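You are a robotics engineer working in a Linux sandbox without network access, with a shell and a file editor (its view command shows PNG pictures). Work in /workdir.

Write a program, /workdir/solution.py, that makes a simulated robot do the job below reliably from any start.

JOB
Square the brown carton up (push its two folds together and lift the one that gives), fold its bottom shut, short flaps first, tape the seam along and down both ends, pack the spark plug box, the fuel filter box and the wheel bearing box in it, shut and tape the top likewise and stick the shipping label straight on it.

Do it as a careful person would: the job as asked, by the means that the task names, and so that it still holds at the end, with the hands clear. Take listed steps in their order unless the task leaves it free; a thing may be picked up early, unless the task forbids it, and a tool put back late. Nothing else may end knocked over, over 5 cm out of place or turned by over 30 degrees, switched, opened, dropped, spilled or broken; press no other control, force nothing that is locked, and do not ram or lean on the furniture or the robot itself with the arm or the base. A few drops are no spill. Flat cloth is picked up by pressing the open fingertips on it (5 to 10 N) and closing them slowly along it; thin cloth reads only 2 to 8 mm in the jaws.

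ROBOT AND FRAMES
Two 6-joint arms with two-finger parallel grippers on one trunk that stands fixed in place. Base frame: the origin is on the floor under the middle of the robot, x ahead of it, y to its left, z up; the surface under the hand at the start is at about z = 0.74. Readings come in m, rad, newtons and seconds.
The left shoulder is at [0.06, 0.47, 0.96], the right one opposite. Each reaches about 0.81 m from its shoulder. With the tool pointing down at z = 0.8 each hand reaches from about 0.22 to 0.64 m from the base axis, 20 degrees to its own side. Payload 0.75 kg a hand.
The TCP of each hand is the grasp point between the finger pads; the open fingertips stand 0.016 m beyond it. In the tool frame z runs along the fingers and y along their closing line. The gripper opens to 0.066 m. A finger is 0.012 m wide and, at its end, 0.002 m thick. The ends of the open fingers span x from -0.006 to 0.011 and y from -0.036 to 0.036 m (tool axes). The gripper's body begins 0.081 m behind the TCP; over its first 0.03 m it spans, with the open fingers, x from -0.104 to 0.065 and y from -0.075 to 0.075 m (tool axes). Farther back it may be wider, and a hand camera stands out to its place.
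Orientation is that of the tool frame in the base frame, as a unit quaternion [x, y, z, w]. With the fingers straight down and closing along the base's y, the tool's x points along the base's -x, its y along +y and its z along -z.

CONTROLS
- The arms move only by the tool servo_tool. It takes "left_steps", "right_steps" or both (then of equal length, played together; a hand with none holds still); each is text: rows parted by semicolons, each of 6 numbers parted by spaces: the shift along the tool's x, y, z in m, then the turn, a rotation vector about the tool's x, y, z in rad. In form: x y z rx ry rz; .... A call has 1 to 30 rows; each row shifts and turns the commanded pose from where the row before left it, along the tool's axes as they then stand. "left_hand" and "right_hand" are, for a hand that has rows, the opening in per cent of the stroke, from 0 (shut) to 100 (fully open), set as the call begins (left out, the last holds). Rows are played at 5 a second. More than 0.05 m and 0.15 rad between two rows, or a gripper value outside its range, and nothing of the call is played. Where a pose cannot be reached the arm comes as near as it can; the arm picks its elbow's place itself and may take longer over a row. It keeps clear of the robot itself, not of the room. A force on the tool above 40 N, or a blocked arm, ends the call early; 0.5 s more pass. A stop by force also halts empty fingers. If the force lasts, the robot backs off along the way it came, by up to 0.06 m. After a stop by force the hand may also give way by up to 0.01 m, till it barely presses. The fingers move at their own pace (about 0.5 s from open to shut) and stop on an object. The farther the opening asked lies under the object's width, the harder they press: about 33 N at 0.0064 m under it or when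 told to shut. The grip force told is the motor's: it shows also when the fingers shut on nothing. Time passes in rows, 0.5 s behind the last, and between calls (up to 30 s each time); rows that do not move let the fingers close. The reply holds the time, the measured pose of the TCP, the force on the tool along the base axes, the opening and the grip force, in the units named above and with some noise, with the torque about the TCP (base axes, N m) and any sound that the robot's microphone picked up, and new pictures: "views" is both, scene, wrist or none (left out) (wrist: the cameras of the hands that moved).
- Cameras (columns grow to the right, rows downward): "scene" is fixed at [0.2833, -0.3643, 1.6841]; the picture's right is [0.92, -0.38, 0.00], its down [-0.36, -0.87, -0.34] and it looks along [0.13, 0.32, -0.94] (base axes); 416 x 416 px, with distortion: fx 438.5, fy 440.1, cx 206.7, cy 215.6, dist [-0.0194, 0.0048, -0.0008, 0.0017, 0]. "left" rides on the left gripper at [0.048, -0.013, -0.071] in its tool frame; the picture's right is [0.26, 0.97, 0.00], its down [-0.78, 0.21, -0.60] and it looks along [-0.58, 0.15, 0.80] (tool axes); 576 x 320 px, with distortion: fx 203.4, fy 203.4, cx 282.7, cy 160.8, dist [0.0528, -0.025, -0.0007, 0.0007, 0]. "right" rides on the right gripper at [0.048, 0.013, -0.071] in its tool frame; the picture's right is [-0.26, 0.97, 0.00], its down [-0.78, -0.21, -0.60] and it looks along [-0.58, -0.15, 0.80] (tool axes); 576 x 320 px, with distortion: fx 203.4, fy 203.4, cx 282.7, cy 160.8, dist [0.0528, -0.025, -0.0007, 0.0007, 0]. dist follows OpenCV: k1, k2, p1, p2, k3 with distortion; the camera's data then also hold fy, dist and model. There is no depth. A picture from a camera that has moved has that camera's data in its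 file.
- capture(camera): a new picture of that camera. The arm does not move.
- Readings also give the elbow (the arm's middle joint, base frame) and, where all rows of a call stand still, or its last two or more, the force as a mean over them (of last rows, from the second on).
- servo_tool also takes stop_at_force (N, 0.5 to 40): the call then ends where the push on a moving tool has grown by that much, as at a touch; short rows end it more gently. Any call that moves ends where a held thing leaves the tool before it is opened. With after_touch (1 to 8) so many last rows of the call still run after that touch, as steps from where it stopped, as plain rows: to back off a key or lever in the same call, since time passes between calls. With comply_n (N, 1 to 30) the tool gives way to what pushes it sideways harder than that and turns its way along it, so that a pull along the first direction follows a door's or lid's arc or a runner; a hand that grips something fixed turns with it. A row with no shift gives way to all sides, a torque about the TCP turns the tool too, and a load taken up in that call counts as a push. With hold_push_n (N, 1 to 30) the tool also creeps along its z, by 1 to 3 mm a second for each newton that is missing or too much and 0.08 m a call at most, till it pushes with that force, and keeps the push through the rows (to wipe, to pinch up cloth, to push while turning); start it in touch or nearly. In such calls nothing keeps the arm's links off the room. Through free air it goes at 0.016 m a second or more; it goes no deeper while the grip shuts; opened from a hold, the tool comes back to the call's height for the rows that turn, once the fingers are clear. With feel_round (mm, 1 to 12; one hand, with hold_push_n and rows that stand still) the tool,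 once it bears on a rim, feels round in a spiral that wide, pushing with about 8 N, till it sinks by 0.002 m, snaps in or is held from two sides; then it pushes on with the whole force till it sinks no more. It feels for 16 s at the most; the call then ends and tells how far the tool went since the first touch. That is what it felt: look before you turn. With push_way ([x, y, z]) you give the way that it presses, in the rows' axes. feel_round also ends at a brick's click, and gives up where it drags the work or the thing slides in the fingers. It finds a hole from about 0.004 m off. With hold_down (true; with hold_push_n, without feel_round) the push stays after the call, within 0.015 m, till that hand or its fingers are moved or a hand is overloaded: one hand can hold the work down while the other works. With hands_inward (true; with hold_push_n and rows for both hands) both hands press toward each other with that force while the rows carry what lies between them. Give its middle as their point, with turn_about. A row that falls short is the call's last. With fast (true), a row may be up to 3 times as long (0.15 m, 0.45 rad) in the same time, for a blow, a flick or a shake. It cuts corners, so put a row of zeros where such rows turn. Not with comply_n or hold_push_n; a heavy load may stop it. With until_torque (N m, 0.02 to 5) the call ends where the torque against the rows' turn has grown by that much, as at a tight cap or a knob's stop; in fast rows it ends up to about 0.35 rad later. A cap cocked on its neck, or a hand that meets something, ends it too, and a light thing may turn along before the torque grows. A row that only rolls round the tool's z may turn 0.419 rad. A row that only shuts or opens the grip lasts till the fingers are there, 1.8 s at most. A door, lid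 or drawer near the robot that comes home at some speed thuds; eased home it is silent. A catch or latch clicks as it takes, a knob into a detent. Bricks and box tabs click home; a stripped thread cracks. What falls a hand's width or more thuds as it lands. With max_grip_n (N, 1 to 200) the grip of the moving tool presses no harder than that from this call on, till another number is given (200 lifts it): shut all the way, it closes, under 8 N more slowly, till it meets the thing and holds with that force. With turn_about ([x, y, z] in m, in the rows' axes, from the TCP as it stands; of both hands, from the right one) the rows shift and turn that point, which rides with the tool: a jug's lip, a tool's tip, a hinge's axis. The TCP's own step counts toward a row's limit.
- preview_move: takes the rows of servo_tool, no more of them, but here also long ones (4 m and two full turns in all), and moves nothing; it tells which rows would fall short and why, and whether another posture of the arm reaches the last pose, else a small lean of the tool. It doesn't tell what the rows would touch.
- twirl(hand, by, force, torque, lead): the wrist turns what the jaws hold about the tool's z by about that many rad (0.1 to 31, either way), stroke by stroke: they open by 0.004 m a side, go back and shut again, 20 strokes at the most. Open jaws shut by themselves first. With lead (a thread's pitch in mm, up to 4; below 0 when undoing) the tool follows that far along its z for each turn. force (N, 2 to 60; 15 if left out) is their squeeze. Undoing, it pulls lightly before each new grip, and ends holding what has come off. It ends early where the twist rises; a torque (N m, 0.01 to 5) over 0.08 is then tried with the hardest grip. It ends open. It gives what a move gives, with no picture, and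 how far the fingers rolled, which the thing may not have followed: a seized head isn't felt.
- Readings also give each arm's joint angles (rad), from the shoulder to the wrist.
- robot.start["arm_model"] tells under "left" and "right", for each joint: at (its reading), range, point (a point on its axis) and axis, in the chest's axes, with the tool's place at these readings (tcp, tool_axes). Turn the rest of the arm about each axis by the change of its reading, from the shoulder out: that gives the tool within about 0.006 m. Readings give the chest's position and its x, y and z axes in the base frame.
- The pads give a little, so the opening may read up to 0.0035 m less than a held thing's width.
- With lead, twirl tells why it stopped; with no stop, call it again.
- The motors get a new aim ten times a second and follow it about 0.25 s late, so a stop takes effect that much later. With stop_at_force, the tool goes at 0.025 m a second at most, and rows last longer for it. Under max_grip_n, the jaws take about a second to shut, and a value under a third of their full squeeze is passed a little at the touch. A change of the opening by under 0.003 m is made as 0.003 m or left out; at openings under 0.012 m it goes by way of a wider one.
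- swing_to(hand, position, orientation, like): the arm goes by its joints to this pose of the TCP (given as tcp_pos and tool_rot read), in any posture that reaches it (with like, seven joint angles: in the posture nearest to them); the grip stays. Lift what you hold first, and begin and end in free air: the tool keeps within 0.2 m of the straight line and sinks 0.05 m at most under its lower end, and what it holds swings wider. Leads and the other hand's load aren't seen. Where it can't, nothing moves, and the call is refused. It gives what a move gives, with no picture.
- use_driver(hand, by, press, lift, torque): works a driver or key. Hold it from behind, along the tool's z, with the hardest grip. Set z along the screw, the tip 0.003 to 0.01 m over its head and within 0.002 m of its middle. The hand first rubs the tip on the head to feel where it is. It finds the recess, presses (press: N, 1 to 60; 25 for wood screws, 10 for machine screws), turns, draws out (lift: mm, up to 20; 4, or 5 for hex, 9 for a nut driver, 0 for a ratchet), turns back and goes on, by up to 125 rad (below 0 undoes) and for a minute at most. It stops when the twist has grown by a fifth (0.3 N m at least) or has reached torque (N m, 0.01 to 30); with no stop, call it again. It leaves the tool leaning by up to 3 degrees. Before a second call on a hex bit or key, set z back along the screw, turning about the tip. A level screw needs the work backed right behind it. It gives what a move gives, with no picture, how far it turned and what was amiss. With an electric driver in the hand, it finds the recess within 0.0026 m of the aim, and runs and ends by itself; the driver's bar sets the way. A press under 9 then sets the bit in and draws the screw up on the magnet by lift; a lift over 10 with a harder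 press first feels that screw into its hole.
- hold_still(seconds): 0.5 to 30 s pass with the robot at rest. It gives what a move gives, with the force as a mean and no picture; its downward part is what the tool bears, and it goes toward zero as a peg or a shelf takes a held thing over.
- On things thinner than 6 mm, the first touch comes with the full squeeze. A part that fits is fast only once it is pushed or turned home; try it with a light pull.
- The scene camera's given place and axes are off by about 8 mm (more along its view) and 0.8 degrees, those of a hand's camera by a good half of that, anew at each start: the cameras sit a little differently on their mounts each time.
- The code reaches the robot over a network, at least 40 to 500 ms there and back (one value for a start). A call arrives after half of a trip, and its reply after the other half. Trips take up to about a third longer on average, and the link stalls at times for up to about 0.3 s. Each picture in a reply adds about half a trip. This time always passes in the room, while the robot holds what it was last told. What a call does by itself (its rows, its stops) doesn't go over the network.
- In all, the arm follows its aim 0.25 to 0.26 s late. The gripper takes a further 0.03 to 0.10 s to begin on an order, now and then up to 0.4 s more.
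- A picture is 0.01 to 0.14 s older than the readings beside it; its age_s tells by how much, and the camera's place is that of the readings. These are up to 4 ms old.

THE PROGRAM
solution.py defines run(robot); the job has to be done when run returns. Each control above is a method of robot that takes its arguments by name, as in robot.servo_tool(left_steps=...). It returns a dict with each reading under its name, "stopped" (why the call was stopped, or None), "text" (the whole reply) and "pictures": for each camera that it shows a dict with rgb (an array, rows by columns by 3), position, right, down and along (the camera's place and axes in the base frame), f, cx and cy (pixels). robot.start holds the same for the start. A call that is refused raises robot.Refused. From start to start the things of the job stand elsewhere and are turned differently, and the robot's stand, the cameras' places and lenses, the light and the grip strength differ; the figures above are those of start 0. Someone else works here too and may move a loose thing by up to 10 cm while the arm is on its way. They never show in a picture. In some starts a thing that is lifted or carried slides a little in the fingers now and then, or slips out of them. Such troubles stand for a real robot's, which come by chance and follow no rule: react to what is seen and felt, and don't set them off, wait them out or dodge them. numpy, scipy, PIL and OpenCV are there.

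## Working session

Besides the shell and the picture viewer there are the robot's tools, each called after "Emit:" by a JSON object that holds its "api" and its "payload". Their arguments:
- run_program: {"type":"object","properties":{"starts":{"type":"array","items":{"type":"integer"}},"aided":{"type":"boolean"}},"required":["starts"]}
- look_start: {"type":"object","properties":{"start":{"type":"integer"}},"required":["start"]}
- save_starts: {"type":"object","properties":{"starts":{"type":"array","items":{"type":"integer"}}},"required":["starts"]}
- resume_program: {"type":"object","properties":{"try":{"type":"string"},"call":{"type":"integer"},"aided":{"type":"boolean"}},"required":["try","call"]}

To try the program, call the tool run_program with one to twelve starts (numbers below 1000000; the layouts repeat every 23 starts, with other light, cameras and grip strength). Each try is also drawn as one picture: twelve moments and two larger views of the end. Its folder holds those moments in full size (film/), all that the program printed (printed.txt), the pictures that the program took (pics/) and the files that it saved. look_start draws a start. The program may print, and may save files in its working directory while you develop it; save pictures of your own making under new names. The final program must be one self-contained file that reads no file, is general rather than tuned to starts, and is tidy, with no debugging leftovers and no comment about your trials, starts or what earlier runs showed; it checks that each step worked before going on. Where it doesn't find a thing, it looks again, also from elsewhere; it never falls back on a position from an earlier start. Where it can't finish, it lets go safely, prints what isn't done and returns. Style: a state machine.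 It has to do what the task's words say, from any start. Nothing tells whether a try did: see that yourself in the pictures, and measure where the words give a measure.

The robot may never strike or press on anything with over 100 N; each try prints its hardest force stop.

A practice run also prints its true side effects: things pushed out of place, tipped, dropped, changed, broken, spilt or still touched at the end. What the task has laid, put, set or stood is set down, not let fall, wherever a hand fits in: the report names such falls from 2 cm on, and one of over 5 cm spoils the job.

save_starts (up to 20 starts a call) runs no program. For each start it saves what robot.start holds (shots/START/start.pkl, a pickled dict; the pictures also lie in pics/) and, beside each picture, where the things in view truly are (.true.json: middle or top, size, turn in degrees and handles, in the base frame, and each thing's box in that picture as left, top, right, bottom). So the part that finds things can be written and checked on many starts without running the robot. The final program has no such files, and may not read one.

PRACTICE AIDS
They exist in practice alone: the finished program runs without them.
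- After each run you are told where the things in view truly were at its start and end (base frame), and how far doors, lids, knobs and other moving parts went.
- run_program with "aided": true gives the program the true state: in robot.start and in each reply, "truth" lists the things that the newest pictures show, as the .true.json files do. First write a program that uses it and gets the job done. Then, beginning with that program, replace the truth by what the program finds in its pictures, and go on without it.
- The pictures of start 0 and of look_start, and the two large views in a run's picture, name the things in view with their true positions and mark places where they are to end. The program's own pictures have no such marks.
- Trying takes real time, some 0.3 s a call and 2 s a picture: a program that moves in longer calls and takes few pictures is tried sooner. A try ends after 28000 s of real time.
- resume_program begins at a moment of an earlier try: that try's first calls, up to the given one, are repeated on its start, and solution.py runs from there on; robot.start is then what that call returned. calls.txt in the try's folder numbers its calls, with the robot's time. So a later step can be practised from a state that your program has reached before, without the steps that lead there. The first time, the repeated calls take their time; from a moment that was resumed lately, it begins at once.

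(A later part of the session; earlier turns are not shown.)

View /workdir/v/a.png

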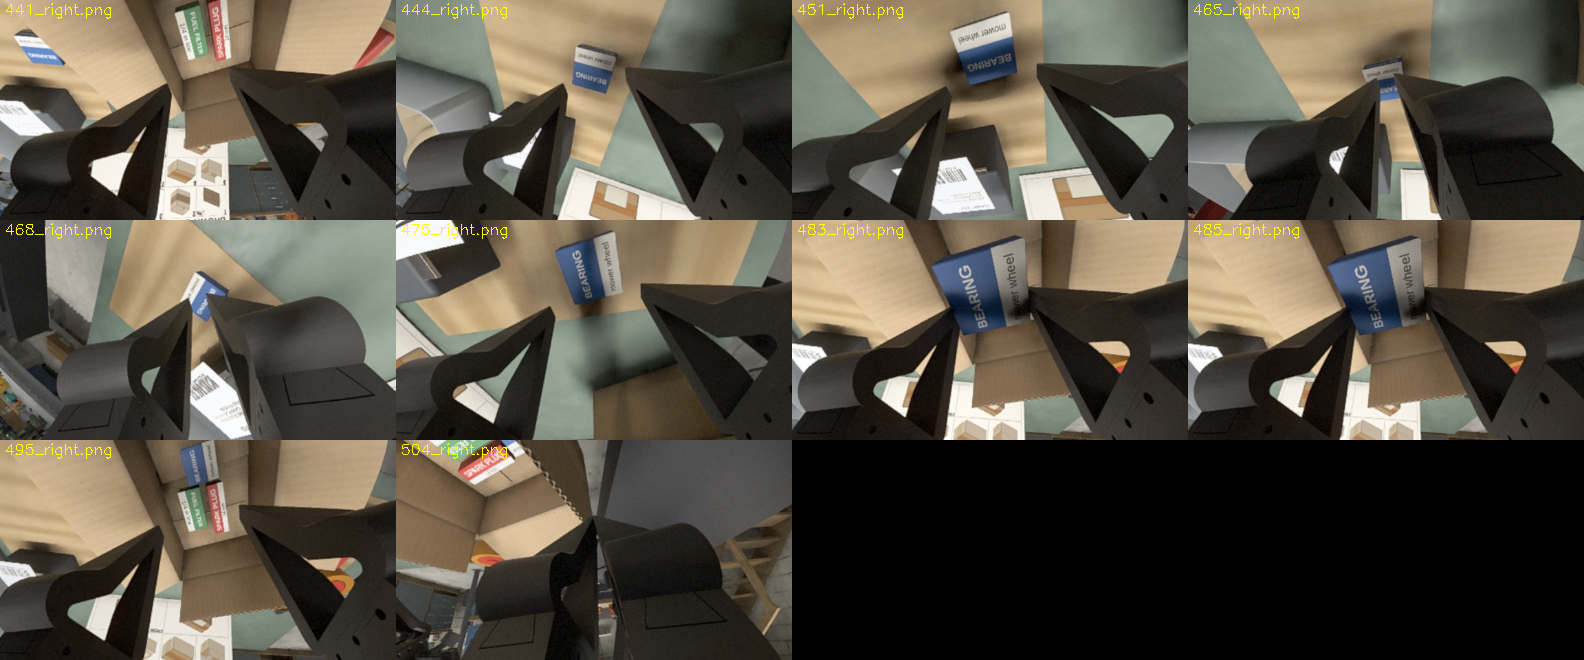

